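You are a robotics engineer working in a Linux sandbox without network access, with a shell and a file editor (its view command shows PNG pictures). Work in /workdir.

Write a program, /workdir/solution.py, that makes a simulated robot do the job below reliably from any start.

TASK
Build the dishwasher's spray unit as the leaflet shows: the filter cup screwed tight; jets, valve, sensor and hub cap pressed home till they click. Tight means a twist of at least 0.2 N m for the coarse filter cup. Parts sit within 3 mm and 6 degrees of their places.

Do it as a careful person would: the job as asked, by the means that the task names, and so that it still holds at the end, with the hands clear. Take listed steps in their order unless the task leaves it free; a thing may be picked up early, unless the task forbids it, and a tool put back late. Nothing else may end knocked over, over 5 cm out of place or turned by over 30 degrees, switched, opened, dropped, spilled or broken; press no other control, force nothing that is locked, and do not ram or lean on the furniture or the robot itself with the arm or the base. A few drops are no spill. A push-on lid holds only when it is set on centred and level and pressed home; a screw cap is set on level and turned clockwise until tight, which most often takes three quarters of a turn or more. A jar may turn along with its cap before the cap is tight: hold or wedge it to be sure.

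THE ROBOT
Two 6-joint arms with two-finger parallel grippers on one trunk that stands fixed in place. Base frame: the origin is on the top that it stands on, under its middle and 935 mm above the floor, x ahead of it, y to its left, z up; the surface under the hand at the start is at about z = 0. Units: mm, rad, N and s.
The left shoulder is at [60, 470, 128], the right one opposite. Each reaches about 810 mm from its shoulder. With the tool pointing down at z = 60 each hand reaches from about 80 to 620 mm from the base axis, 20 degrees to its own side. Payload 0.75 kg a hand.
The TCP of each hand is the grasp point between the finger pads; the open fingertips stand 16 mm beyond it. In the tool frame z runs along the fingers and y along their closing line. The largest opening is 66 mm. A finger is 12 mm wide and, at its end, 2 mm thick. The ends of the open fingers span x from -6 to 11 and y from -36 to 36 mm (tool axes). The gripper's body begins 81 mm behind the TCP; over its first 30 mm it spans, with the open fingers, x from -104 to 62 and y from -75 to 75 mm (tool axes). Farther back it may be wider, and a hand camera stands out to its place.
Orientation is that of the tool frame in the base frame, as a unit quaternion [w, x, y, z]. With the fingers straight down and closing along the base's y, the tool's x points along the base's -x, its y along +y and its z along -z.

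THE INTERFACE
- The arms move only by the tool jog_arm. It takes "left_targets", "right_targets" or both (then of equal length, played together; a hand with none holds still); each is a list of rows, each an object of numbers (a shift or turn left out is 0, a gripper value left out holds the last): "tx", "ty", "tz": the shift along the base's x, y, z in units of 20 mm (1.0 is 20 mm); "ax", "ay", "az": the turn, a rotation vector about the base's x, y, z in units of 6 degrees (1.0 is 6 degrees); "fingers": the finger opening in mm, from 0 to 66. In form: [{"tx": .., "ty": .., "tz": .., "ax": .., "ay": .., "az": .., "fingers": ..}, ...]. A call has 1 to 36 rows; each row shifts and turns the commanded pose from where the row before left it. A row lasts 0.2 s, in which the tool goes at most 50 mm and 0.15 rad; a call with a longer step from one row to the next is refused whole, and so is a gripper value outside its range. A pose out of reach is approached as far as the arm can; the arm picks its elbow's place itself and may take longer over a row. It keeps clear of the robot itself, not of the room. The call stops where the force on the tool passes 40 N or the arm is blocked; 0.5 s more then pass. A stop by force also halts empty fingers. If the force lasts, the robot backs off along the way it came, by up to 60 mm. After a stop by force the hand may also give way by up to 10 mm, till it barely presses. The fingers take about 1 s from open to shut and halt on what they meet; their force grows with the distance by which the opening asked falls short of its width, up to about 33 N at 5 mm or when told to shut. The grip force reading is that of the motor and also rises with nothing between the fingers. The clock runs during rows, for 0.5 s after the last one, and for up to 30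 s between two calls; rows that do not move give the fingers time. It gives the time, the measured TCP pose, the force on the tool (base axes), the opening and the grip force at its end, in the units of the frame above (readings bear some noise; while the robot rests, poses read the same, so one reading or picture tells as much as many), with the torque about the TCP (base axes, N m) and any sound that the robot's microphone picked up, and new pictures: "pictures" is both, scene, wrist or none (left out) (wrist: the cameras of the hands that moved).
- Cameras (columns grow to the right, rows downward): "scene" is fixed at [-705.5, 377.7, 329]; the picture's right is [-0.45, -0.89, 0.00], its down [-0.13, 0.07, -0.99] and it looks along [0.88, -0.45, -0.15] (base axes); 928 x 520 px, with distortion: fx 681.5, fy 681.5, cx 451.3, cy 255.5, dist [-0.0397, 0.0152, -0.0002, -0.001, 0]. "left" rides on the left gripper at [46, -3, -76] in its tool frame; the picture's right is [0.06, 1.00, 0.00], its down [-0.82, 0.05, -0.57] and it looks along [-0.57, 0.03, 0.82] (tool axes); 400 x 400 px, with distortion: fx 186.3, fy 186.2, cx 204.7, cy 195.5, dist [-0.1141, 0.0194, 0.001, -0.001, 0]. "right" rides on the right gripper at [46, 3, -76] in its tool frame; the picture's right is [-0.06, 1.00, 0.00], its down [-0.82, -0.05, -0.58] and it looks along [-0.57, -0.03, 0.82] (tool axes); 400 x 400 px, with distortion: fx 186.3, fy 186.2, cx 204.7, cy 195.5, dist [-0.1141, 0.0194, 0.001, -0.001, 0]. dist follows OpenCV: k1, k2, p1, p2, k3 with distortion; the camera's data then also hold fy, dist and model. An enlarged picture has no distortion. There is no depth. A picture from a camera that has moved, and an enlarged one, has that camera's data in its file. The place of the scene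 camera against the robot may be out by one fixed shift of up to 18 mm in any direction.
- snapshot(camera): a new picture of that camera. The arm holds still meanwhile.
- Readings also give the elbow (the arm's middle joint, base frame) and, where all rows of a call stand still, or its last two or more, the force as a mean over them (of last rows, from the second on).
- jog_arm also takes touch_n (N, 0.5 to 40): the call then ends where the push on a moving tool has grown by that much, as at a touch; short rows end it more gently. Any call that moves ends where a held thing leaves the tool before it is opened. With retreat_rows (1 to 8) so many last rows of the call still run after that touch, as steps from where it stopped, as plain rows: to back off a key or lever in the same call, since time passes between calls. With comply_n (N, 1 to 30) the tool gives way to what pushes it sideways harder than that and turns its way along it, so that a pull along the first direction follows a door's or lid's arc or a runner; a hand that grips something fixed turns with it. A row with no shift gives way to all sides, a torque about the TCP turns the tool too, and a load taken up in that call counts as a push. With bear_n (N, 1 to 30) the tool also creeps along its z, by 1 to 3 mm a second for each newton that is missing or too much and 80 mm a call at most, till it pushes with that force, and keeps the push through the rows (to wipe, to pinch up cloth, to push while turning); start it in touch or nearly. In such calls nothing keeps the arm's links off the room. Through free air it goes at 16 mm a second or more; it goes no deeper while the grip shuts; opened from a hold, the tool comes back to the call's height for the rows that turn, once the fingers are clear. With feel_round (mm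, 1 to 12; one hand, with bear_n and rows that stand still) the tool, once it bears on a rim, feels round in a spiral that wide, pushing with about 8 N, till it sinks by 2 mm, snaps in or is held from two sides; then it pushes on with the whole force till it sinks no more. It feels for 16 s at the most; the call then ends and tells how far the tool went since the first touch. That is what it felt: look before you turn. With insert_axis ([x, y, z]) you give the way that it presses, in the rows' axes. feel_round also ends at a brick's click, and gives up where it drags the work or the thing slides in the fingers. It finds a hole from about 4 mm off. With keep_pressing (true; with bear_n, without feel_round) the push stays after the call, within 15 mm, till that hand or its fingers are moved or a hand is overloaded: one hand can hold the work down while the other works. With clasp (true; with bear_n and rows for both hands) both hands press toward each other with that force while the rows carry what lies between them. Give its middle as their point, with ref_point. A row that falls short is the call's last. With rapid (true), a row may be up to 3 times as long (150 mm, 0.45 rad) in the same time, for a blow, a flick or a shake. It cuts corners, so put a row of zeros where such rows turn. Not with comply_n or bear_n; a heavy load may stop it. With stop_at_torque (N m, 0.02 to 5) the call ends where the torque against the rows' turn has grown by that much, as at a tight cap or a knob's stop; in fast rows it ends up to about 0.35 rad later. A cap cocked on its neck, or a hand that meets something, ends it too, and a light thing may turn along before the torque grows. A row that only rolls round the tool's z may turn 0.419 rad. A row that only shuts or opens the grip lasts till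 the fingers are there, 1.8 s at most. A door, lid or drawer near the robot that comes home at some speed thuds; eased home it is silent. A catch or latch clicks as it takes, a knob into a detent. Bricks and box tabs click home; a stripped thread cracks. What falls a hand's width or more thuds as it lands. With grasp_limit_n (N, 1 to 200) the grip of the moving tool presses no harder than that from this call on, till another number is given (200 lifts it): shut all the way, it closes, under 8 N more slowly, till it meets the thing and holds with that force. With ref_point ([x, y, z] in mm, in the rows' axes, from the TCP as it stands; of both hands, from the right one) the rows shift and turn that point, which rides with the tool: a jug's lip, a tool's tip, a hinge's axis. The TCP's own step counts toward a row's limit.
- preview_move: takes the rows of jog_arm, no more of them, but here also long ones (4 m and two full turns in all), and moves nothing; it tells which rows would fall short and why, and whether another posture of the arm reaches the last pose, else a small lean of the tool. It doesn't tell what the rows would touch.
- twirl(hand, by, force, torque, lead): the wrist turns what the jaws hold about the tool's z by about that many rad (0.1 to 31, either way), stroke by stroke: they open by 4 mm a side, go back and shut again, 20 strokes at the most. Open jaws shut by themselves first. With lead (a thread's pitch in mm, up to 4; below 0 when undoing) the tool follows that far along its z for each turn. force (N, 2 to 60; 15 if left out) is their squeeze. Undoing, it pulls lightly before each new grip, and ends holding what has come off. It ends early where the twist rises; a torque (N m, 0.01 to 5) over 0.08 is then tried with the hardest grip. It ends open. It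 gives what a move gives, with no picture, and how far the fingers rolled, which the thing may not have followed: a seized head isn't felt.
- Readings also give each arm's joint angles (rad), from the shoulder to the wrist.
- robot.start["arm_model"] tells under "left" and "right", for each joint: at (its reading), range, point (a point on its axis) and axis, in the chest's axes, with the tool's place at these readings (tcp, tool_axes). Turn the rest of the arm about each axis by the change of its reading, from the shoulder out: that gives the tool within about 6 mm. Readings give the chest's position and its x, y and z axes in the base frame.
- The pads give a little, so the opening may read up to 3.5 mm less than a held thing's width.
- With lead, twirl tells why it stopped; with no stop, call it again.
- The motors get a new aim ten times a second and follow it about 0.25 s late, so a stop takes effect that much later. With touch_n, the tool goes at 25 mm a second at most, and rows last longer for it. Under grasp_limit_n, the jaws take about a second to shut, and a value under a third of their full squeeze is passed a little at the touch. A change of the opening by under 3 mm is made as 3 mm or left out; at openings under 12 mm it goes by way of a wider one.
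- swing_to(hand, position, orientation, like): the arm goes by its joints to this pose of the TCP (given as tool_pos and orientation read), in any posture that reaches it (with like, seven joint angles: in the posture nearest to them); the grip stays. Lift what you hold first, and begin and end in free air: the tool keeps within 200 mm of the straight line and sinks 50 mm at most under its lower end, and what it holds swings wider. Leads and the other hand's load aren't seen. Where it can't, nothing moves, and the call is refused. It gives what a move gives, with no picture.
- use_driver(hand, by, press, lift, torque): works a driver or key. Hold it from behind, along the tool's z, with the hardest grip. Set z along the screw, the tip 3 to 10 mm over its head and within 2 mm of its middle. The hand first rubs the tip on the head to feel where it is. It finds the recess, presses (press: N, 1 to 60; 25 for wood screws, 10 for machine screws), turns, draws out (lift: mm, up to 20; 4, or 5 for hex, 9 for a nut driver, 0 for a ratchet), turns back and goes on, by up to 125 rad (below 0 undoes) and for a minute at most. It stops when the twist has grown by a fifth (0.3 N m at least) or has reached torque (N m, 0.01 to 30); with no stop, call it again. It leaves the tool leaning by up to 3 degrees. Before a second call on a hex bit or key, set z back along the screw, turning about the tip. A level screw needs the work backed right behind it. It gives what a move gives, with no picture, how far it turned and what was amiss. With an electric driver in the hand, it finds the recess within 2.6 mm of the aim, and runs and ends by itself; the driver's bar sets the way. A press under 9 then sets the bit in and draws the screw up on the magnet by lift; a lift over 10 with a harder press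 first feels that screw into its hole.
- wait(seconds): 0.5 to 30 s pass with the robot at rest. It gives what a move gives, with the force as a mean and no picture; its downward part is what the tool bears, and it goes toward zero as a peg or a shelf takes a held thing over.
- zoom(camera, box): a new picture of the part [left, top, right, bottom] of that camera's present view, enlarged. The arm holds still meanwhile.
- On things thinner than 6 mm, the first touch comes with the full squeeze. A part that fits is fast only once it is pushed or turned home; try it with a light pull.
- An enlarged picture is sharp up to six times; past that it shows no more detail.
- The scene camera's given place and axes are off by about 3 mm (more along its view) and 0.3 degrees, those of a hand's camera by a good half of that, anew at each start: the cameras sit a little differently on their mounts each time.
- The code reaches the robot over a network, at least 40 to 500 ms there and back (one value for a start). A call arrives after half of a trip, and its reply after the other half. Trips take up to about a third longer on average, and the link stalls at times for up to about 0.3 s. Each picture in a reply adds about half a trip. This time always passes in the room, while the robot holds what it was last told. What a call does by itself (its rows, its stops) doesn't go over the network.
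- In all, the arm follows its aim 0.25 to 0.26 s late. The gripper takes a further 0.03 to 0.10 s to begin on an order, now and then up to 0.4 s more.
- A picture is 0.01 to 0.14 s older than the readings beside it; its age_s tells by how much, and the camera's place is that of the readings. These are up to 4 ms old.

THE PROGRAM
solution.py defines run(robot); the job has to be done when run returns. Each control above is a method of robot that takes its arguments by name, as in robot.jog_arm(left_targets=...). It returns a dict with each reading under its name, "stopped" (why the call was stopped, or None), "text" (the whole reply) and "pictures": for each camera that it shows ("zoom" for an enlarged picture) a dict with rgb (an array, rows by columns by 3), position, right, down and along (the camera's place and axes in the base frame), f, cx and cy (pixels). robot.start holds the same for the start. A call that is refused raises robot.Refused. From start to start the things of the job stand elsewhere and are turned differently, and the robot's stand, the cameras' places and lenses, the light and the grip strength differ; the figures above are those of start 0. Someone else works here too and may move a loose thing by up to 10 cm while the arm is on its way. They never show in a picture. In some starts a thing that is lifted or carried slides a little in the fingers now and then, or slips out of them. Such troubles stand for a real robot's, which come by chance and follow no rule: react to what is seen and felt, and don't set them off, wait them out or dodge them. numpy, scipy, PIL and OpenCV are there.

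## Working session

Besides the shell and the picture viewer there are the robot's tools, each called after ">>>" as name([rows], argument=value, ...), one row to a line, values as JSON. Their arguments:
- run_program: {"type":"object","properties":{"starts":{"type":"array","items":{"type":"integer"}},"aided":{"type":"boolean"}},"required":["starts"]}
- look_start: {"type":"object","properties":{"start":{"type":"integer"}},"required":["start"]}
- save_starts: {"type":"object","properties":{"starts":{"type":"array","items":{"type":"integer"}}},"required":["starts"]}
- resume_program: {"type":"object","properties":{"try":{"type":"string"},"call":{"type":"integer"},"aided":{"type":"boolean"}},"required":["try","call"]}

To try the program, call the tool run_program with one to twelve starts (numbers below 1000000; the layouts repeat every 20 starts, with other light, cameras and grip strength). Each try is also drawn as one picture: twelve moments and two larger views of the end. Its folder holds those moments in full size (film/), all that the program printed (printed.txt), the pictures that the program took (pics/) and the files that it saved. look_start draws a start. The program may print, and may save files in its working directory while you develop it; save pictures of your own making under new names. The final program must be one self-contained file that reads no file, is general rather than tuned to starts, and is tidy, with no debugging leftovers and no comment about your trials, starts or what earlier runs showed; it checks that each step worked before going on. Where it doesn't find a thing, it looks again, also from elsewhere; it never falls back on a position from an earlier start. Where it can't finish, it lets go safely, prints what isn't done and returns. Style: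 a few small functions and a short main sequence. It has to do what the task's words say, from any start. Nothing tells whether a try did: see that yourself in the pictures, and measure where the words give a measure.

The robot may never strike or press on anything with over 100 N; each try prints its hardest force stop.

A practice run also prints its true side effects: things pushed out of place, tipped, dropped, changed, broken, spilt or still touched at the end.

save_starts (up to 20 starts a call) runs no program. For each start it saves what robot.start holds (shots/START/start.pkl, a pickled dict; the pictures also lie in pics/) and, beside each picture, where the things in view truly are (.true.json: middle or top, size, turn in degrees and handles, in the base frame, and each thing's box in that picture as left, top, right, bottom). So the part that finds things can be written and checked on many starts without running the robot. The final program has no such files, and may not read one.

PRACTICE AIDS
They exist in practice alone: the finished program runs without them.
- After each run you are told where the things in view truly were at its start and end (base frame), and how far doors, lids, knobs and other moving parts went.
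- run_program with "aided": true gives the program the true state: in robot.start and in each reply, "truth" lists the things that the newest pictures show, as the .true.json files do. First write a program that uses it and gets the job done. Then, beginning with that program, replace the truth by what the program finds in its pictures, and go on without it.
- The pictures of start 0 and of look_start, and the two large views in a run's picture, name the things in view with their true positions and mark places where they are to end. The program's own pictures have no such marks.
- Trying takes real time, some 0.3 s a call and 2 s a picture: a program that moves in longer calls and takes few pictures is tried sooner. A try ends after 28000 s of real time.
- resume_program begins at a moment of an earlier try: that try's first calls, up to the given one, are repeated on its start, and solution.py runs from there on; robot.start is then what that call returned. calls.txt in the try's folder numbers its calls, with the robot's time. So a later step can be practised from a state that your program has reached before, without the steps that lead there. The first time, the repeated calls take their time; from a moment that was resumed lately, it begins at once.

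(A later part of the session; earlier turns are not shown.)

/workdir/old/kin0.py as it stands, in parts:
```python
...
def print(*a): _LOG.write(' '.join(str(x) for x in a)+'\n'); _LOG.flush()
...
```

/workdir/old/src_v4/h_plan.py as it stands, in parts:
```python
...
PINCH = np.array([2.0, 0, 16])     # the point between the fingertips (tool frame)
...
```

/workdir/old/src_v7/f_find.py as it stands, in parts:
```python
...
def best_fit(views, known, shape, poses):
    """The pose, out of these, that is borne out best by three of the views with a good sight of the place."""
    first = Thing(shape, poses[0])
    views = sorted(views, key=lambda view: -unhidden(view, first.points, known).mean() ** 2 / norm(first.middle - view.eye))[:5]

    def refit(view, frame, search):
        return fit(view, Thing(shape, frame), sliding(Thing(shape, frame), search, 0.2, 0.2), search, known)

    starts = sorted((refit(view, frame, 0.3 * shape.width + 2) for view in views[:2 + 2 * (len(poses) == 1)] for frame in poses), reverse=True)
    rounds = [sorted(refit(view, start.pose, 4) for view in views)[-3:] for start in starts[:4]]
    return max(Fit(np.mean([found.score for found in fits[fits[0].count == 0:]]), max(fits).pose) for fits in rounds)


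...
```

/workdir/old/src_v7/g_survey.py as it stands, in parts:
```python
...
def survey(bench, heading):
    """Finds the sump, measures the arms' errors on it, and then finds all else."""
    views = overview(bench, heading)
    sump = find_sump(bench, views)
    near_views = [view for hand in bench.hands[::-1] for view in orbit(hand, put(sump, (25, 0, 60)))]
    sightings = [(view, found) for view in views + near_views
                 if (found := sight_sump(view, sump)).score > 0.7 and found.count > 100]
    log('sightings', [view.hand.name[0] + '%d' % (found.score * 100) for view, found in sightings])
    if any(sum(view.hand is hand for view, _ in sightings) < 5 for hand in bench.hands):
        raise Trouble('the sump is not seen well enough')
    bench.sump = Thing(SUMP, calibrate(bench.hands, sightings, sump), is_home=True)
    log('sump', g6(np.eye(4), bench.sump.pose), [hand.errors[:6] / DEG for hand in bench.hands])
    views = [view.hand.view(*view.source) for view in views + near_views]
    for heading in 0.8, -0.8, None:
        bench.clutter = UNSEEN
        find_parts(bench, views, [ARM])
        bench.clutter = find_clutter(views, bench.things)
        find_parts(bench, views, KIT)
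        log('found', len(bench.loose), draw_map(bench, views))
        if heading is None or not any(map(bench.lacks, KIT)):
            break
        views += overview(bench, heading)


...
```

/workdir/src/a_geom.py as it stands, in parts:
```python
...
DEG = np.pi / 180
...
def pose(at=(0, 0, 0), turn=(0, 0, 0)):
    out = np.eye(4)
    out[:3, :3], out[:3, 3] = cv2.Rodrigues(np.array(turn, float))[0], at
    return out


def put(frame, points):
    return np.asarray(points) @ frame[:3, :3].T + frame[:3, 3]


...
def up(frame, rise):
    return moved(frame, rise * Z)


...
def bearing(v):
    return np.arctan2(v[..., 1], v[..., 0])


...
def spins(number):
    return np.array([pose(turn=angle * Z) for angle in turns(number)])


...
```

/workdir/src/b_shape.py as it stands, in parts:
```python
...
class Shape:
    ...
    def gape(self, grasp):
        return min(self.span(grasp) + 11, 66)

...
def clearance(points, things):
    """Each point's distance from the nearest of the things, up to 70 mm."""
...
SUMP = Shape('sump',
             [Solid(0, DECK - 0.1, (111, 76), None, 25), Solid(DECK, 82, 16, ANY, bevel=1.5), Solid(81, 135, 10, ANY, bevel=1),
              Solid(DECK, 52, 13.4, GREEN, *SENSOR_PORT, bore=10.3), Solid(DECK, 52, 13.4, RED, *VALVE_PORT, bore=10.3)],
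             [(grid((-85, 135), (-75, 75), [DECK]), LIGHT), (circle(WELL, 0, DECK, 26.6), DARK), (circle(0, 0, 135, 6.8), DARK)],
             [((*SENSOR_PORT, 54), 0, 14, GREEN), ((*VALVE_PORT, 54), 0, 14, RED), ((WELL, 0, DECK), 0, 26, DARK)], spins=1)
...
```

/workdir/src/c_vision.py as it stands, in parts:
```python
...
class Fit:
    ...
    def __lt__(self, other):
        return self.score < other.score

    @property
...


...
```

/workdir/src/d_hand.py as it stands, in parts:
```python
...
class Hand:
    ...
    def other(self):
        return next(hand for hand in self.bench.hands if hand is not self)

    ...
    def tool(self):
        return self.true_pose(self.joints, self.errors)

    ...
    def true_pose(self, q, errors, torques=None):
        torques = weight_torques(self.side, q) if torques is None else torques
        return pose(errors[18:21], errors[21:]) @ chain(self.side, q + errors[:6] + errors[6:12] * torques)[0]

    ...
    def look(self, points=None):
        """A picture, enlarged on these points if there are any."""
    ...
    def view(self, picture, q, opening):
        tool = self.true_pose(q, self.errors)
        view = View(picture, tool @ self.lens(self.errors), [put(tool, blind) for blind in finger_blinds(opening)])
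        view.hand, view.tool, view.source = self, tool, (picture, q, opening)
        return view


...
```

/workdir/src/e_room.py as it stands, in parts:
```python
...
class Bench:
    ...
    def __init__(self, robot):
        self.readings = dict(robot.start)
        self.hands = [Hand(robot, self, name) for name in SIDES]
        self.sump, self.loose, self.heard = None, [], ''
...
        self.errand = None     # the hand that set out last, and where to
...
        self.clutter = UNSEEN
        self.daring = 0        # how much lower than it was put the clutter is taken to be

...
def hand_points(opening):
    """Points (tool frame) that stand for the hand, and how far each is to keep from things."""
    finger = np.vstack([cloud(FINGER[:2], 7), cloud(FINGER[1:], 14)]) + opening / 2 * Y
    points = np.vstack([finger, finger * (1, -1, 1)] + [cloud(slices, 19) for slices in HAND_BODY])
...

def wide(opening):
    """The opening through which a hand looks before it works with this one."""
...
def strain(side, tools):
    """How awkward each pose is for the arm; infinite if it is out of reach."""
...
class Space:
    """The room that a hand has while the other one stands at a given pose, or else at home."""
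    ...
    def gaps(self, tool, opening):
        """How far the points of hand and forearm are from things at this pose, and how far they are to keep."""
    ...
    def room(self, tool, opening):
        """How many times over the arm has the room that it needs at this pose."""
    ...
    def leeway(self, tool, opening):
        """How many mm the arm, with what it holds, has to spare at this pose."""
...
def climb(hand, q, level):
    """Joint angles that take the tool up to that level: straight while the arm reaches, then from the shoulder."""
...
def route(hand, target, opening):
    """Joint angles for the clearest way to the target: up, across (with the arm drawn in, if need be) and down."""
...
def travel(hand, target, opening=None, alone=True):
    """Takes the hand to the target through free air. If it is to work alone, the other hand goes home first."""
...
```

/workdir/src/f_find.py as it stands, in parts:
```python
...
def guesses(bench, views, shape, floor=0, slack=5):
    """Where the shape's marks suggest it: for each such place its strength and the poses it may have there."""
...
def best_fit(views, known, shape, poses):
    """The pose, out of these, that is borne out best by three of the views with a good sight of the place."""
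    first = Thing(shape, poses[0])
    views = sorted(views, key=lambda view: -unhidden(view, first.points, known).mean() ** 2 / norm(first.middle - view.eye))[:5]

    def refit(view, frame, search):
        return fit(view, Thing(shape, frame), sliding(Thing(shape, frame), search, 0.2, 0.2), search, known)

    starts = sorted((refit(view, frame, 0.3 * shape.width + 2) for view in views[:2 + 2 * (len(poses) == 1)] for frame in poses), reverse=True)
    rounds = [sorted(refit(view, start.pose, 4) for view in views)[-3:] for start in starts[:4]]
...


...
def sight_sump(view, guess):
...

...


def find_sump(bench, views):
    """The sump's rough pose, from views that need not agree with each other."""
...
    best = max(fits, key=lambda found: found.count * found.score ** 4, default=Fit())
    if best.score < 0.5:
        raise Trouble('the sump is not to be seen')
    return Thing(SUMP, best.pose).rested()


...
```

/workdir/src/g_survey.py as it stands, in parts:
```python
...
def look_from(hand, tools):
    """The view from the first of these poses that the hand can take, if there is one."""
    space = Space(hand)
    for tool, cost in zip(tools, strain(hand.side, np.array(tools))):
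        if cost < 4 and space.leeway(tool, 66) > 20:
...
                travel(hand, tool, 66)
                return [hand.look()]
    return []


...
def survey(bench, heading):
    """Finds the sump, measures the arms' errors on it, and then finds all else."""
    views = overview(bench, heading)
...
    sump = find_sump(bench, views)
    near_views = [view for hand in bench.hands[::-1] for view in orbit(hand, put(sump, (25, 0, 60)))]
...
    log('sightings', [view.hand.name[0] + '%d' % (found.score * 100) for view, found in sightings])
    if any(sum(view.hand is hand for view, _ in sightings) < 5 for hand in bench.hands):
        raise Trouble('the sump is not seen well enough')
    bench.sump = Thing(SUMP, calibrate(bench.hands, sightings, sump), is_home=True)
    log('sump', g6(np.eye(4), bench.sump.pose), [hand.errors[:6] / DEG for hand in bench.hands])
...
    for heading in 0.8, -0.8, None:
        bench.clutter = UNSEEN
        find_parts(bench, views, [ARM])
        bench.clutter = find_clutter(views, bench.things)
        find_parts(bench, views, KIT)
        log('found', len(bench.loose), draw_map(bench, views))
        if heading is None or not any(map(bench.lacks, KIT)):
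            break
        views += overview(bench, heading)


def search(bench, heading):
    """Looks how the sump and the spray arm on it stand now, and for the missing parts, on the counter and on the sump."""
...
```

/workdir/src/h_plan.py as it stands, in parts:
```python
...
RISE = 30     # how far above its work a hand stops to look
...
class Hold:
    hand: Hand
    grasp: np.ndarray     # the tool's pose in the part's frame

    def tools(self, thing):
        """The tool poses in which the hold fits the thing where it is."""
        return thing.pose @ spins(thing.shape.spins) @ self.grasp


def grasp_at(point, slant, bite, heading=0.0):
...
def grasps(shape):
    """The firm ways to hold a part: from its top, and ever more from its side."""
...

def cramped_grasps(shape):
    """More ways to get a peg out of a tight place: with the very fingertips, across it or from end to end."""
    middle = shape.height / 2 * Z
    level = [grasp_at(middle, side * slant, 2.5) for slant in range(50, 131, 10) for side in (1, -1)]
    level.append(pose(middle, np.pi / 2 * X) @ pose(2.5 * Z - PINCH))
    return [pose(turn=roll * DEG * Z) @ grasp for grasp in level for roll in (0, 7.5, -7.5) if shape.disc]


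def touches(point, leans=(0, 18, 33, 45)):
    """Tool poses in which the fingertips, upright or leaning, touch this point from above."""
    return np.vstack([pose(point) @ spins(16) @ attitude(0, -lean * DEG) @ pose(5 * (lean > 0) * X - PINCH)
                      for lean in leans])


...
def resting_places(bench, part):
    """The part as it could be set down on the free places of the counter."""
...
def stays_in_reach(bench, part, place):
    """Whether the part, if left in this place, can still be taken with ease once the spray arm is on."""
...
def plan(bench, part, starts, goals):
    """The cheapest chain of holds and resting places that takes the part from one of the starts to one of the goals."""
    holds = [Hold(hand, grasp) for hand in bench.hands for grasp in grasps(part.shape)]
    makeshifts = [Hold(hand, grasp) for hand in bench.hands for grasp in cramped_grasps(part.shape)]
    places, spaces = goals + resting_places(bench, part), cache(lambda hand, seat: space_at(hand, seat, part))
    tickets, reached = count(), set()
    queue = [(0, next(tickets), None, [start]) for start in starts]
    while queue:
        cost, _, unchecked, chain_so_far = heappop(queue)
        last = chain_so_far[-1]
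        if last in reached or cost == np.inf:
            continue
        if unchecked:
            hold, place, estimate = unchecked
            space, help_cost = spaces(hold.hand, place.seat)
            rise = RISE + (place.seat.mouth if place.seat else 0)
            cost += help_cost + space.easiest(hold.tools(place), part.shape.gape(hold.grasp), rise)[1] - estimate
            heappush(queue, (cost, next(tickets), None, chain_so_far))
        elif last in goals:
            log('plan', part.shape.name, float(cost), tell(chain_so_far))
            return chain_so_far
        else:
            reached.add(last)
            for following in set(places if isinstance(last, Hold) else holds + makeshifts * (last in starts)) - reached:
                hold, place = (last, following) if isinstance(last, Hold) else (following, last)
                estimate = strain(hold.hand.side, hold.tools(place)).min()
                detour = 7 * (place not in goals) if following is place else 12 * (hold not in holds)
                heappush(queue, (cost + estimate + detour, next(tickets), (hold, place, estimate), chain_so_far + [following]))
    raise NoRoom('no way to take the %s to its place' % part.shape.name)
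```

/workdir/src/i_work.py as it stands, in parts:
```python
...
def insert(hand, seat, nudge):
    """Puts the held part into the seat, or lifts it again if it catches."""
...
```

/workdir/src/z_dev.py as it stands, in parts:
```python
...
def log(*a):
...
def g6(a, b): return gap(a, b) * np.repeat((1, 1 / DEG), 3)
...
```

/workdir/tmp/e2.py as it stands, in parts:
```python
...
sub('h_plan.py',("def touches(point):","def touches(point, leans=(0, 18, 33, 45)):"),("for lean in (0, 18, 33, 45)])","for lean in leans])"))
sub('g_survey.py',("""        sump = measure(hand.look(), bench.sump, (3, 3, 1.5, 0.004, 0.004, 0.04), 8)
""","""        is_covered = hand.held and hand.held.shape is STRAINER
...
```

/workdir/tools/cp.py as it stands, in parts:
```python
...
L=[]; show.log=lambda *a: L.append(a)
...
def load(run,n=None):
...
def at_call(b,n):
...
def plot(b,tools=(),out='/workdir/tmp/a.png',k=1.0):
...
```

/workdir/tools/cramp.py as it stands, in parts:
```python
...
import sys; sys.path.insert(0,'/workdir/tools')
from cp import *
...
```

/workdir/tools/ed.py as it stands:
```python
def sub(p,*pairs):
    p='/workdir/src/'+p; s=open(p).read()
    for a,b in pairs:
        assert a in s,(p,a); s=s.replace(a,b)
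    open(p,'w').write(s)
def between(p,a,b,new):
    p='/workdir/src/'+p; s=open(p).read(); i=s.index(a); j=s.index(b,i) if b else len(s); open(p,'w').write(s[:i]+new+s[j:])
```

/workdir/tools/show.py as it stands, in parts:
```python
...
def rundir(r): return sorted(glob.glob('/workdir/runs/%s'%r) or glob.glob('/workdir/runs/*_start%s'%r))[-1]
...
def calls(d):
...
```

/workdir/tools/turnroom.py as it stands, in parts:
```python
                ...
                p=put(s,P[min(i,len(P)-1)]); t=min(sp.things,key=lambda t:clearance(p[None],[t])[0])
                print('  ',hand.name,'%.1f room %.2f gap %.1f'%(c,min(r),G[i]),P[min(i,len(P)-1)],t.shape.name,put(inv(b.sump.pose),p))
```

```bash
cd /workdir && cat > tmp/e1.py <<'EOF'
import sys; sys.path.insert(0,'/workdir/tools')
from ed import *
sub('c_vision.py',("""        return self.score < other.score
""","""        return self.score < other.score

    @property
    def is_sure(self):
        return self.score > 0.7 and self.count > 72
"""))
sub('e_room.py',("""        self.errand = None     # the hand that set out last, and where to
""","""        self.first_views = []
        self.site = None       # where those views show the sump
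        self.errand = None     # the hand that set out last, and where to
        self.setbacks = 0      # how many tries in a row have gone wrong
"""))
sub('f_find.py',('''def find_sump(bench, views):
    """The sump's rough pose, from views that need not agree with each other."""
    fits = [sight_sump(view, poses[0]) for view in views for _, poses in guesses(bench, [view], SUMP, slack=9)]
    fits += [sight_sump(view, bench.sump.pose) for view in views if bench.sump]
''','''def sump_fits(bench, views):
    return (sight_sump(view, poses[0]) for view in views for _, poses in guesses(bench, [view], SUMP, slack=9))


def find_sump(bench, views):
    """The sump's rough pose, from views that need not agree with each other."""
    fits = [*sump_fits(bench, views), *(sight_sump(view, bench.sump.pose) for view in views if bench.sump)]
'''),
("    return max(Fit(np.mean([found.score for found in fits[fits[0].count == 0:]]), max(fits).pose) for fits in rounds)",
 "    return max(Fit(np.mean([found.score for found in fits[fits[0].count == 0:] or fits]), max(fits).pose) for fits in rounds)"))
sub('g_survey.py',("""            travel(hand, tool, 66)
            return [hand.look()]
""","""            with suppress(NoRoom):
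                travel(hand, tool, 66)
                return [hand.look()]
"""),
("""    sump = find_sump(bench, views)
    near_views""","""    bench.first_views = bench.first_views or views
    sump = find_sump(bench, views)
    near_views"""),
("""    sightings = [(view, found) for view in views + near_views
                 if (found := sight_sump(view, sump)).score > 0.7 and found.count > 100]
""","""    sightings = [(view, found) for view in views + near_views if (found := sight_sump(view, sump)).is_sure]
"""),
("""    views = [view.hand.view(*view.source) for view in views + near_views]
""","""    first_views, views = ([view.hand.view(*view.source) for view in some] for some in (bench.first_views, views + near_views))
    bench.site = next((found for found in sump_fits(bench, first_views) if found.is_sure), bench.sump).pose[:3, 3]
"""))
EOF
python3 tmp/e1.py; ls runs/030_start54/s0* | head -2; ls runs/030_start48/s* | tr '\n' ' ' | sed 's/runs.030_start48.//g'; ./rg 030_start49 1235 1260 "push|above|lower"
```

```text
runs/030_start54/s0408.pkl
runs/030_start54/s0440.pkl
s0079.pkl s0117.pkl s0153.pkl s0176.pkl s0232.pkl s0263.pkl s0296.pkl s0337.pkl s0377.pkl s0403.pkl s0453.pkl s0486.pkl s0531.pkl s0561.pkl s0584.pkl s0624.pkl s0664.pkl s0691.pkl s0720.pkl s0822.pkl s0853.pkl s0905.pkl s0940.pkl s0993.pkl s1066.pkl s1237.pkl s1297.pkl s1325.pkl s1382.pkl s1420.pkl s1514.pkl s1554.pkl s1561.pkl s1601.pkl s1641.pkl s1681.pkl s1721.pkl solution.py start.pkl 1235 see spray arm 0.59 108 [0.5 -0.2 -0.3 -0.2 0.5 0.9]
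1236 close spray arm 0.87 177 [-0.3 0.1 0.4 0 0 0 ]
1240 prop right [0.2 -0.3 0.3 0 0 -0.1]
1242 see wash jet 0.66 62
1242 in hand [-0.1 0 0 0 0 0.1]
1242 disc wash jet 3.33 1.20 up facing 0.90 
1243 see spray arm 0.49 93 [-0.8 -0.8 -0.7 -0.3 0.1 -0.6]
1244 close spray arm 0.82 89 [0.8 -0.5 -1.1 0 0 0 ]
1254 see wash jet 0.70 35
1254 in hand [-0.9 0.1 -3.9 0 -11.5 0 ]
1254 disc wash jet 3.11 1.20 up facing 0.78 
1255 see spray arm 0.46 80 [0.2 -0.7 -0.9 -0.2 -0.1 -0.4]
1256 see spray arm 0.44 65 [3 -2.5 0.3 0 0 0 ]
1257 close spray arm 0.40 69 [-0.1 0 0.1 0 0 0 ]
1259 see wash jet 0.63 62
1259 in hand [1.2 -0.1 3.5 0 11.9 -0.1]
1259 disc wash jet 3.28 1.20 up facing 0.90 
1260 plan wash jet 2.80 L51 > seat85
1260 TROUBLE no clear way for the left hand
1260 TROUBLE no clear way for the left hand
1260 TROUBLE no clear way for the left hand
1260 TROUBLE no clear way for the left hand
1260 TROUBLE no clear way for the left hand
1260 TROUBLE no clear way for the left hand
1260 END real 2916 cpu 251
```

```bash
cd /workdir && cat > tools/cramp.py <<'EOF'
"""cramp.py RUN:n ... : what blocks the best grasps of loose pegs that have no room"""
import sys; sys.path.insert(0,'/workdir/tools')
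from cp import *
from collections import Counter
for a in sys.argv[1:]:
    run,n=a.split(':'); b=load(run,int(n)); plot(b,k=.8); print('##',a,g6(np.eye(4),b.sump.pose))
    for part in b.loose:
        if not part.shape.disc or stays_in_reach(b,part,part): continue
        print(part.shape.name,part.middle,'axis %.0f'%(bearing(part.axis)/DEG),'to sump %.0f'%clearance(part.points+30*Z,[b.sump]).min())
        for b.daring in 0,27:
            R=[]
            for h in b.hands:
                sp=Space(h,without=[part])
                for g in grasps(part.shape)+cramped_grasps(part.shape):
                    T=Hold(h,g).tools(part); op=part.shape.gape(g)
                    for t,c in zip(T,np.maximum(strain(h.side,T),strain(h.side,pose(RISE*Z)@T))):
                        if c==np.inf: continue
                        w=min(((sp.room(up(t,z),o),z,o) for z,o in ((0,op),(RISE,wide(op)),(75,wide(op)))))
                        G,M=sp.gaps(up(t,w[1]),w[2]); i=np.argmin(G/M); P=hand_points(round(w[2]))[0]; p=put(up(t,w[1]),P[min(i,len(P)-1)])
                        th=min(sp.things,key=lambda x:clearance(p[None],[x])[0]); nm=th.shape.name if clearance(p[None],[th])[0]<=G[i]+.01 else 'clutter'
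                        if G.any(): R.append((w[0],h.name,'tilt %.0f'%(np.arccos(-t[2,2])/DEG),'z',w[1],'op',w[2],'gap %.1f'%G[i],P[min(i,len(P)-1)],nm,p))
            R.sort(key=lambda r:-r[0])
            for r in R[:4]: print('   daring',b.daring,'%.2f'%r[0],*r[1:])
        b.daring=0
EOF
time python3 tools/cramp.py 030_start51:1412 030_start48:584
```

```text
## 030_start51:1412 [292.57 -57.85   0.     0.     0.   -88.91]
drive jet [199.81 180.82   7.  ] axis -60 to sump 70
   daring 0 3.80 left tilt 8 z 0 op 25 gap 38.0 [  32.   30. -140.] clutter [171.55 130.03 155.27]
   daring 0 3.80 left tilt 12 z 0 op 25 gap 38.0 [  32.   30. -140.] clutter [157.74 153.36 158.12]
   daring 0 3.80 left tilt 21 z 0 op 25 gap 38.0 [  32.   30. -140.] clutter [144.42 177.07 156.27]
   daring 0 3.80 left tilt 20 z 0 op 25 gap 38.0 [  32.   30. -140.] clutter [185.69 265.74 140.98]
   daring 27 3.80 left tilt 8 z 0 op 25 gap 38.0 [  32.   30. -140.] clutter [171.55 130.03 155.27]
   daring 27 3.80 left tilt 12 z 0 op 25 gap 38.0 [  32.   30. -140.] clutter [157.74 153.36 158.12]
   daring 27 3.80 left tilt 21 z 0 op 25 gap 38.0 [  32.   30. -140.] clutter [144.42 177.07 156.27]
   daring 27 3.80 left tilt 20 z 0 op 25 gap 38.0 [  32.   30. -140.] clutter [185.69 265.74 140.98]
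wash jet [399.22 202.41   7.  ] axis 48 to sump 70
   daring 0 0.78 left tilt 40 z 0 op 25 gap 7.8 [  32.   30. -140.] clutter [295.86 131.59 105.3 ]
   daring 0 0.68 left tilt 21 z 0 op 25 gap 4.8 [-19. -75. -74.] clutter [439.22 153.09 105.43]
   daring 0 0.59 left tilt 30 z 30 op 34 gap 4.2 [-19. -75. -74.] clutter [438.18 133.42 123.28]
   daring 0 0.33 left tilt 23 z 30 op 39 gap 2.3 [-19.  75. -74.] clutter [438.62 267.76 125.88]
   daring 27 1.19 left tilt 21 z 0 op 25 gap 8.4 [-19. -75. -74.] clutter [439.22 153.09 105.43]
   daring 27 0.96 left tilt 12 z 0 op 25 gap 6.8 [-19. -75. -74.] clutter [449.62 164.82 105.84]
   daring 27 0.78 left tilt 40 z 0 op 25 gap 7.8 [  32.   30. -140.] clutter [295.86 131.59 105.3 ]
   daring 27 0.56 left tilt 30 z 0 op 25 gap 4.0 [-19. -75. -74.] clutter [438.18 133.42  93.28]
## 030_start48:584 [ 258.84  -55.34    0.     -0.     -0.   -103.91]
wash jet [381.25  12.15   6.99] axis 151 to sump 16
   daring 0 0.45 left tilt 7 z 0 op 25 gap 1.6 [ 17.29 -33.43 -25.14] sump [349.17 -13.59  40.94]
   daring 0 0.45 right tilt 7 z 0 op 25 gap 1.6 [ 17.29 -33.43 -25.14] sump [349.17 -13.59  40.94]
   daring 0 0.39 left tilt 0 z 0 op 25 gap 1.3 [-15.86  30.36 -18.29] sump [350.78  -5.51  38.77]
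   daring 0 0.39 right tilt 0 z 0 op 25 gap 1.3 [-15.86  30.36 -18.29] sump [350.78  -5.51  38.77]
   daring 27 0.77 left tilt 0 z 0 op 25 gap 5.5 [-19.  75. -74.] clutter [436.39  67.16  94.49]
   daring 27 0.77 right tilt 0 z 0 op 25 gap 5.5 [-19.  75. -74.] clutter [436.39  67.16  94.49]
   daring 27 0.45 left tilt 7 z 0 op 25 gap 1.6 [ 17.29 -33.43 -25.14] sump [349.17 -13.59  40.94]
   daring 27 0.45 right tilt 7 z 0 op 25 gap 1.6 [ 17.29 -33.43 -25.14] sump [349.17 -13.59  40.94]
wash jet [ 65.43 -38.     6.99] axis 103 to sump 70
   daring 0 2.87 right tilt 30 z 0 op 25 gap 27.1 [-109.    22.  -107.5] sump [ 121.41 -185.92   56.28]
   daring 0 2.59 right tilt 45 z 0 op 25 gap 20.6 [ 21.5 -75.  -86. ] sump [ 157.86 -106.75   63.35]
   daring 0 2.19 left tilt 21 z 0 op 25 gap 9.1 [ 19.  -36.5 -32. ] mast [ 36.22 -44.17  59.91]
   daring 0 2.19 right tilt 21 z 0 op 25 gap 9.1 [ 19.  -36.5 -32. ] mast [ 36.22 -44.17  59.91]
   daring 27 2.87 right tilt 30 z 0 op 25 gap 27.1 [-109.    22.  -107.5] sump [ 121.41 -185.92   56.28]
   daring 27 2.59 right tilt 45 z 0 op 25 gap 20.6 [ 21.5 -75.  -86. ] sump [ 157.86 -106.75   63.35]
   daring 27 2.19 left tilt 21 z 0 op 25 gap 9.1 [ 19.  -36.5 -32. ] mast [ 36.22 -44.17  59.91]
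   daring 27 2.19 right tilt 21 z 0 op 25 gap 9.1 [ 19.  -36.5 -32. ] mast [ 36.22 -44.17  59.91]
wash jet [362.97 149.26   7.  ] axis 25 to sump 70
   daring 0 3.80 left tilt 20 z 0 op 25 gap 38.0 [  32.   30. -140.] clutter [357.3  113.42 160.38]
   daring 0 3.80 left tilt 10 z 0 op 25 gap 38.0 [  32.   30. -140.] clutter [378.37 123.35 163.38]
   daring 0 3.80 left tilt 12 z 0 op 25 gap 38.0 [  32.   30. -140.] clutter [369.56 142.04 165.96]
   daring 0 3.80 left tilt 20 z 0 op 25 gap 38.0 [  32.   30. -140.] clutter [353.76 111.76 161.5 ]
   daring 27 3.80 left tilt 20 z 0 op 25 gap 38.0 [  32.   30. -140.] clutter [357.3  113.42 160.38]
   daring 27 3.80 left tilt 10 z 0 op 25 gap 38.0 [  32.   30. -140.] clutter [378.37 123.35 163.38]
   daring 27 3.80 left tilt 12 z 0 op 25 gap 38.0 [  32.   30. -140.] clutter [386.95 105.11 158.13]
   daring 27 3.80 left tilt 12 z 0 op 25 gap 38.0 [  32.   30. -140.] clutter [369.56 142.04 165.96]
real	0m29.708s
user	0m26.750s
sys	0m0.210s
```

```bash
cd /workdir && ls -d runs/*_start{8,28,48,11,31,51} ; timeout 200 python3 tools/cramp.py 027_start28:100 | grep -v "daring" ; ./trb 027_start28 60; python3 - <<'EOF'
import sys; sys.path.insert(0,'/workdir/tools')
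from cp import *
b=load('030_start48',79); plot(b,k=.8)
EOF
```

```text
runs/003_start11
runs/018_start8
runs/020_start11
runs/020_start8
runs/026_start28
runs/026_start31
runs/027_start28
runs/027_start31
runs/030_start48
runs/030_start51
## 027_start28:100 [ 260.9   -54.71    0.     -0.     -0.   -103.72]
drive jet [394.14  65.58   7.  ] axis 59 to sump 51
wash jet [363.98 149.68   6.98] axis 25 to sump 70
wash jet [ 67.18 -38.87   7.  ] axis 107 to sump 70
wash jet [382.79  10.27   6.98] axis 151 to sump 16
# 027_start28  674 1480.7 END real 1891 cpu 127
672 no way to take the wash jet to its place
 File "solution.py", line 1716, in run  File "solution.py", line 1626, in run  File "solution.py", line 1588, in free_hands TypeError: set_down() missing 1 required positional argument: 'floor'
```

View /workdir/tmp/a.png

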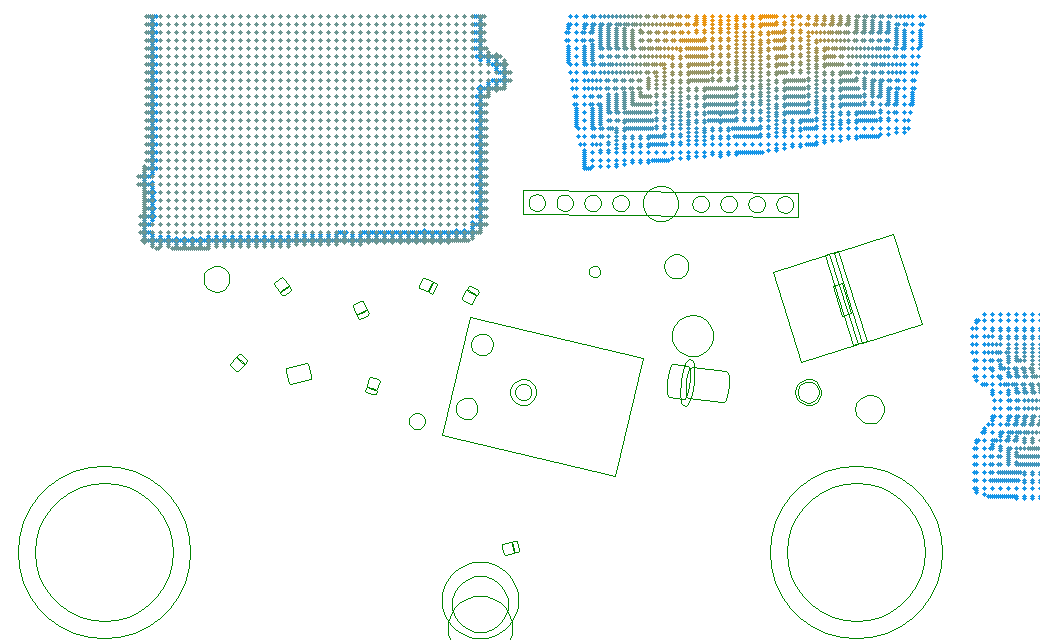

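```bash
cd /workdir && cat > tmp/e2.py <<'EOF'
import sys; sys.path.insert(0,'/workdir/tools')
from ed import *
sub('h_plan.py',("""    grasp: np.ndarray     # the tool's pose in the part's frame
""","""    grasp: np.ndarray     # the tool's pose in the part's frame
    skew: float = 0       # how far the fingers turn the part as they shut
"""),
("        return thing.pose @ spins(thing.shape.spins) @ self.grasp\n",
 "        return thing.pose @ spins(thing.shape.spins) @ self.grasp @ pose(PINCH, self.skew * Z) @ pose(-PINCH)\n"),
("    makeshifts = [Hold(hand, grasp) for hand in bench.hands for grasp in cramped_grasps(part.shape)]\n",
 "    makeshifts = [hold for hand in bench.hands for hold in cramped_holds(hand, part.shape) if part.shape.disc]\n"),
("else 12 * (hold not in holds)\n","else 12 * (hold not in holds) + 12 * abs(hold.skew)\n"))
between('h_plan.py','def cramped_grasps','def touches','''def cramped_holds(hand, shape):
    """More ways to get a peg out of a tight place: with the very fingertips, from end to end, across it or askew."""
    middle = shape.height / 2 * Z
    ways = [(pose(middle, np.pi / 2 * X) @ pose(2.5 * Z - PINCH), 0)]
    ways += [(grasp_at(middle, side * slant, 2.5), skew) for slant in range(50, 131, 10) for side in (1, -1)
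             for skew in (0, 11, -11, 22, -22) if not skew or slant in (70, 90, 110)]
    return [Hold(hand, pose(turn=roll * DEG * Z) @ grasp, skew * DEG) for grasp, skew in ways for roll in (0, 7.5, -7.5)]


''')
EOF
python3 tmp/e2.py; python3 - <<'EOF'
import sys; sys.path.insert(0,'/workdir/tools')
from cp import *
for run,n,x in (('030_start48',584,381),('030_start51',1412,399)):
    b=load(run,n); p=min(b.loose,key=lambda t:abs(t.middle[0]-x)); t=time.time()
    try: c=plan(b,p,[p],resting_places(b,p)); print(L[-1],'skew',c[1].skew/DEG,'%.1fs'%(time.time()-t))
    except Trouble as e: print(e)
b=load('030_start49',1260); at_call(b,1260); l,r=b.hands
print(l.tool[:3,3],r.tool[:3,3],l.opening,r.opening)
for h in l,r:
    sp=Space(h,h.other.tool); print(h.name,[round(sp.leeway(h.true_pose(q,h.errors),h.opening)) for q in climb(h,h.joints,300)])
    try: route(h,h.home,h.opening); print('ok')
    except Trouble as e: print(e)
plot(b,[(l,l.tool),(r,r.tool)],k=.7)
EOF
```

```text
('plan', 'wash jet', 19.134104765800647, '(381,12,150) > R90 > (380,-315,0)') skew -22.0 1.1s
('plan', 'wash jet', 16.98465645534235, '(399,202,48) > L110 > (110,-90,-90)') skew 11.0 0.9s
[ 190.99 -137.11  164.41] [440.24 -97.74 158.08] 12.5 0.0
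left [-1, -1, -1, -1, -1, -1]
no clear way for the left hand
right [22, 28, 28, 28, 28, 28, 28]
ok
```

```bash
cd /workdir && ./rg 030_start53 1306 1380 "disc|in hand|above" 130
```

```text
1307 see spray arm 0.82 66 [-0.4 -0.7 -0.5 -0.5 0.2 -0.2]
1308 close spray arm 0.86 147 [-0.1 0.1 0.7 0.1 0 -0.1]
1311 prop left [-0.2 0.7 -0.3 0 -0.1 0 ]
1313 see wash jet 0.63 57
1314 see spray arm 0.37 32 [-0.3 -0.3 0 0.1 0 -0.3]
1315 see spray arm 0.70 58 [0.2 0.8 -1 0 0 0 ]
1316 close spray arm 0.69 60 [0 0 -0.6 0 0 0 ]
1319 lower 2.30 [0.6 0 1.6 0 -0.2 0 ] [-0.6, -1.1, -0.6]
1320 push 3 [1 -0.3 0.9 -0.1 -0.3 -0.1] [1.6, 1.1, 2.0] [0 -0.1 0.1] [1.0, -0.7, 0.5]
1321 push 6 [1 -0.5 0.3 -0.3 -0.5 0 ] [0.2, -0.1, 3.3] [0.1 -0.2 0.1] [2.1, -4.2, 0.7]
1322 push 9 [1.1 -0.4 -0.2 -0.1 -0.6 0.1] [-1.2, -0.8, 7.2] [-0.9 -0.1 0.1] [-1.7, 1.3, 0.1]
1323 push 12 [1.2 -0.4 -0.4 -0.1 -0.6 0 ] [0.8, -0.5, 12.5] [-0.9 -0.2 0.1] [0.9, -1.7, 3.5]
1324 push 15 [1.1 -0.4 -0.5 -0.1 -0.6 0.1] [-2.7, -3.1, 14.3] [-0.7 -0.3 0 ] [0.9, -2.4, 4.6]
1325 push 18 [1.2 -0.2 -1 -0.2 -0.7 0.1] [-0.9, -0.1, 17.9] [-1.4 -0.1 0.1] [-0.7, 0.7, 3.8]
1326 push 21 [1.4 -0.3 -2 -0.2 -0.8 0 ] [0.4, -0.2, 21.1] [-1.5 -0.1 0.1] [-0.9, -0.7, 5.2]
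1327 * jog_arm heard: snap
1327 push 24 [1 -0.3 -2.6 -0.3 -1 0 ] [0.8, -1.8, 25.7] [-1.5 -0.1 0.1] [0.9, -1.5, 7.5]
1328 * jog_arm heard: pop
1331 FITTED wash jet True 0.74 91 [0.5 0.2 0.1 0.1 -3.9 0 ] guide 0.51 61 [1 0.6 -0.7]
1335 see spray arm 0.50 145 [-0.5 -0.1 -0.3 1.2 0.2 1.3]
1336 close spray arm 0.48 201 [0 1.3 -1.1 0 0 0 ]
1337 in seat? wash jet 0.79 94 [-1.4 -0.7 1.4 -3.5 4 0 ]
1337 PEEK full wash jet True
1337 grip bears 0.85
1337 === step cpu 265
1339 see sump 0.67 75 [-0.6 -0.4 0 0 0 0.1]
1340 close sump 0.45 58 [-0.7 -0.3 0.1 0 0 0 ]
1344 squeezed 30.70 [0.1 0.7 -7.9 0.1 0 0.1] slant 0.00 hinge 0.27
1349 lower 4.50 [0 0 4.3 -0.1 0 0 ] [-1.1, -1.9, -1.2]
1350 push 3 [0.2 0.4 4.4 0 -0.1 0 ] [-0.3, -1.5, 0.5] [0 0 -0.] [-0.1, 0.1, 0.1]
1351 push 6 [0.2 0.4 3.9 0 -0.1 0 ] [-0.4, -0.8, 1.2] [0 0 -0.] [0.0, 0.3, 0.7]
1352 push 9 [-0.3 -0.5 0 -0.5 0.3 0 ] [1.5, 1.3, 6.1] [-0.1 -0.8 0 ] [0.3, -1.6, 0.4]
1353 push 9 [-0.2 -0.3 -0.1 -0.4 0.2 0 ] [1.4, 2.9, 10.8] [-0.1 -0.8 0 ] [-0.6, 0.0, 0.5]
1354 push 12 [-0.3 -0.4 -0.1 -0.2 0 0 ] [0.8, 1.9, 13.0] [-0.1 -0.8 0 ] [-0.3, 0.2, -0.9]
1355 push 15 [-0.4 -0.5 -0.1 -0.1 0 0 ] [-0.3, -0.4, 13.4] [0 -0.8 0 ] [0.0, -0.6, 0.7]
1356 push 18 [-0.4 -0.5 -0.2 -0.1 0 0 ] [-0.6, 2.0, 17.5] [0 -0.8 0 ] [-0.6, 0.4, 0.1]
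1357 push 21 [-0.4 -0.5 -0.2 -0.1 0 0 ] [0.9, 1.8, 21.5] [0 -0.8 0.1] [-0.8, -0.5, -1.3]
1358 push 24 [-0.4 -0.5 -0.2 -0.1 0 0 ] [-1.2, -0.7, 19.7] [0 -0.8 0.1] [-1.0, 0.1, 0.2]
1359 push 27 [-0.4 -0.5 -0.3 -0.1 0 0 ] [-1.8, -1.5, 23.3] [0 -0.8 0.1] [0.5, 0.1, 0.4]
1360 push 30 [-0.4 -0.4 -0.3 -0.1 0 0 ] [0.7, 0.5, 28.8] [0.1 -0.8 0.1] [0.1, -1.1, 0.8]
1361 push 33 [-0.4 -0.4 -0.3 -0.1 -0.1 0 ] [0.9, 1.5, 33.3] [0.1 -0.8 0.1] [-0.7, -0.8, 0.5]
1362 * jog_arm stopped in row 3 (right hand): the force on the tool passed its limit at 40 N (the readings are from after the stop
1363 ended 3.95 14.80
1365 PRESSED hub cap False 0.68 229 [-0.3 0.7 -1.3 -0.1 -0.2 0.4] guide 0.65 25 [0 -0.7 0.9]
1365 TROUBLE the hub cap is not home
1369 grip bears 0.30
1369 === step cpu 266
1371 see sump 0.69 65 [-0.3 0.2 -0.3 0 0 -0.1]
1372 close sump 0.45 85 [-0.1 0.2 0.1 0 0 0 ]
1376 squeezed 30.70 [0.8 0.4 -7.7 0.1 -0.1 0.1] slant 0.00 hinge 0.38
1376 plan hub cap 0.22 R0 > (155,-90,up)
1377 * jog_arm stopped in row 5 (right hand): the held thing left the tool; the commanded pose is now the measured one stopped in 
1377 TROUBLE stopped in row 5 (right hand): the held thing left the tool; the commanded pose is now the measured one
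```

```bash
cd /workdir && ls runs/030_start53 | grep -v '^[vds][0-9]' | tr '\n' ' '; python3 - <<'EOF'
import sys; sys.path.insert(0,'/workdir/tools')
from cp import *
C=calls(rundir('030_start53'))
for n in range(1324,1333):
    c=C[n-1]; r=c[2]
    if 'left_tool_pos' in r: print(n,c[0],r['clock'],'L',r['left_tool_pos'],r['left_ft_force'],'R',r['right_tool_pos'],r['right_ft_force'],r['right_moment'],r['right_opening'])
EOF
grep -l "pop" runs/0[12]*/log.txt runs/030*/log.txt 2>/dev/null; grep -h "FITTED\|PRESSED\|plan wash" runs/030_start53/log.txt | tail -22 | cut -c1-130
```

```text
calls.pkl calls.txt film film.png log.txt map0072.png map0252.png map1038.png map1227.png map1414.png map1462.png map1504.png pics printed.txt solution.py start.pkl 1324 jog_arm 2390.3 L [319.0, 60.3, 129.6] [0.9, -2.4, 4.6] R [313.1, -141.3, 134.8] [-2.7, -3.1, 14.3] [0.05, 0.25, 0.07] 12.5
1325 jog_arm 2391.5 L [318.3, 60.5, 129.7] [-0.7, 0.7, 3.8] R [313.2, -141.1, 134.3] [-0.9, -0.1, 17.9] [-0.05, 0.34, 0.09] 12.5
1326 jog_arm 2392.7 L [318.2, 60.5, 129.7] [-0.9, -0.7, 5.2] R [313.4, -141.2, 133.3] [0.4, -0.2, 21.1] [-0.04, 0.41, 0.11] 12.5
1327 jog_arm 2393.9 L [318.2, 60.5, 129.7] [0.9, -1.5, 7.5] R [313.0, -141.2, 132.7] [0.8, -1.8, 25.7] [-0.06, 0.54, 0.06] 12.5
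1328 jog_arm 2395.2 L [318.0, 61.0, 130.2] [-2.4, 4.0, -2.3] R [311.7, -141.2, 134.7] [0.0, -0.5, -0.7] [-0.11, 0.03, 0.01] 12.5
1329 jog_arm 2396.2 L [318.3, 60.4, 130.6] [0.4, -0.5, -0.6] R [311.7, -141.2, 134.8] [-0.2, 0.3, 0.1] [-0.09, -0.03, -0.03] 25.5
1330 jog_arm 2398.8 L [319.0, 59.9, 130.5] [0.7, -2.2, 0.0] R [312.8, -140.8, 159.8] [0.9, 1.0, 0.1] [0.06, 0.01, 0.01] 25.5
1332 jog_arm 2402.3 L [318.8, 59.5, 156.4] [0.1, -0.1, -1.6] R [312.8, -140.8, 160.0] [0.4, 0.4, -0.6] [0.07, -0.01, 0.0] 25.5
runs/015_start0/log.txt
runs/016_start0/log.txt
runs/025_start3/log.txt
runs/030_start53/log.txt
 905 1561.6 plan wash jet 11.89 L135 > (245,135,-150) > L52 > seat-50
 912 1585.8 plan wash jet 3.32 (244,134,-150) > L52 > seat-50
 920 1604.8 plan wash jet 2.04 L52 > seat-50
 947 1646.5 FITTED wash jet False 0.67 90 [-0.5  0.2  0.  -0.3  2.1 -0. ] guide 0.70 60 [-1.2 -0.7 -0.6]
 977 1703.8 PRESSED wash jet False 0.71 22 [-0.1 -0.4  0.  -1.9 -0.7 -0. ] guide 0.73 40 [-1.5 -0.4 -0.9]
 995 1741.8 plan wash jet 0.31 L18 > (110,315,up)
1038 1817.1 plan wash jet 1.60 (109,314,up) > L20 > seat-50
1047 1848.6 plan wash jet 1.27 L22 > seat-50
1071 1892.1 plan wash jet 1.32 L21 > seat-50
1095 1938.6 plan wash jet 1.30 L22 > seat-50
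1119 1981.9 plan wash jet 1.26 L22 > seat-50
1143 2025.0 plan wash jet 1.26 L21 > seat-50
1164 2066.9 plan wash jet 1.27 L21 > seat-50
1231 2202.3 plan wash jet 1.72 (110,315,up) > L20 > seat-50
1240 2220.3 plan wash jet 1.34 L22 > seat-50
1267 2261.2 FITTED wash jet True 0.90 105 [ 0.   0.3 -0.1  1.2 -0.1  0.1] guide 0.53 103 [-0.8  0.4 -0.7]
1276 2275.8 plan wash jet 10.84 (293,341,-75) > L90 > (110,90,-30) > R45 > seat50
1287 2310.7 plan wash jet 10.55 L90 > (110,90,-30) > R45 > seat50
1294 2331.3 plan wash jet 3.28 (110,91,-30) > R45 > seat50
1304 2355.2 plan wash jet 1.68 R45 > seat50
1331 2398.8 FITTED wash jet True 0.74 91 [ 0.5  0.2  0.1  0.1 -3.9  0. ] guide 0.51 61 [ 1.   0.6 -0.7]
1365 2453.0 PRESSED hub cap False 0.68 229 [-0.3  0.7 -1.3 -0.1 -0.2  0.4] guide 0.65 25 [-0.  -0.7  0.9]
```

```bash
cd /workdir && python3 - <<'EOF'
import glob,re,collections,numpy as np
E=collections.defaultdict(list); P=collections.defaultdict(list)
for d in sorted(glob.glob('runs/028*')+glob.glob('runs/030*')):
    T=open(d+'/log.txt').read().split('\n'); last=None
    for i,l in enumerate(T):
        m=re.search(r' see ([a-z ]+) ([\d.]+) (\d+) \[',l)
        if m: last=m
        if 'at grasp' in l and last: E[last[1]].append((int(last[3]),float(last[2])))
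        m=re.search(r'PEEK (empty|full) ([a-z ]+) (True|False)',l)
        if m: k=re.search(r'([\d.]+) (\d+) \[',T[i-1]); P[m[2],m[1]].append(float(k[1]))
for k,v in E.items(): print('%-13s n %3d counts %s scores %s'%(k,len(v),sorted(c for c,s in v)[:4],sorted(s for c,s in v)[:4]))
for k in dict.fromkeys(k for k,_ in P): print('%-13s empty'%k,sorted(P[k,'empty'])[-3:],'full',sorted(P[k,'full'])[:3],len(P[k,'full']))
EOF
```

```text
sensor        n  41 counts [80, 80, 80, 80] scores [0.56, 0.6, 0.61, 0.67]
valve         n  39 counts [72, 80, 80, 80] scores [0.63, 0.66, 0.8, 0.91]
filter tube   n  24 counts [360, 362, 362, 362] scores [0.59, 0.6, 0.61, 0.62]
strainer      n  26 counts [202, 208, 211, 235] scores [0.77, 0.77, 0.79, 0.81]
filter cup    n  28 counts [59, 60, 61, 61] scores [0.56, 0.62, 0.67, 0.68]
hub seal      n  22 counts [363, 398, 398, 398] scores [0.73, 0.79, 0.83, 0.84]
bearing ring  n  19 counts [354, 354, 355, 356] scores [0.69, 0.7, 0.71, 0.73]
wash jet      n 236 counts [113, 114, 115, 115] scores [0.48, 0.54, 0.55, 0.55]
spray arm     n  19 counts [215, 217, 218, 219] scores [0.67, 0.7, 0.72, 0.72]
thrust ring   n  21 counts [364, 365, 365, 365] scores [0.69, 0.74, 0.75, 0.76]
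hub cap       n  25 counts [16, 240, 240, 240] scores [0.68, 0.78, 0.79, 0.81]
drive jet     n  67 counts [121, 123, 124, 124] scores [0.66, 0.66, 0.67, 0.69]
sensor        empty [0.42, 0.43, 0.44] full [0.59, 0.62, 0.73] 12
valve         empty [0.49, 0.51, 0.52] full [0.73, 0.74, 0.76] 13
filter tube   empty [0.15, 0.15, 0.16] full [0.68, 0.72, 0.72] 12
strainer      empty [0.37, 0.37, 0.4] full [0.63, 0.63, 0.64] 12
filter cup    empty [0.19, 0.23, 0.27] full [0.79, 0.88, 0.89] 12
hub seal      empty [0.31, 0.31, 0.34] full [0.71, 0.71, 0.82] 9
bearing ring  empty [0.43, 0.45, 0.45] full [0.56, 0.58, 0.58] 9
spray arm     empty [0.19, 0.21, 0.23] full [0.61, 0.64, 0.71] 9
thrust ring   empty [0.41, 0.42, 0.45] full [0.62, 0.63, 0.7] 9
hub cap       empty [0.64, 0.65, 0.66] full [0.64, 0.68, 0.68] 10
wash jet      empty [0.26, 0.29, 0.29] full [0.79, 0.79, 0.79] 8
drive jet     empty [0.26, 0.32, 0.39] full [0.82, 0.84, 0.84] 3
```

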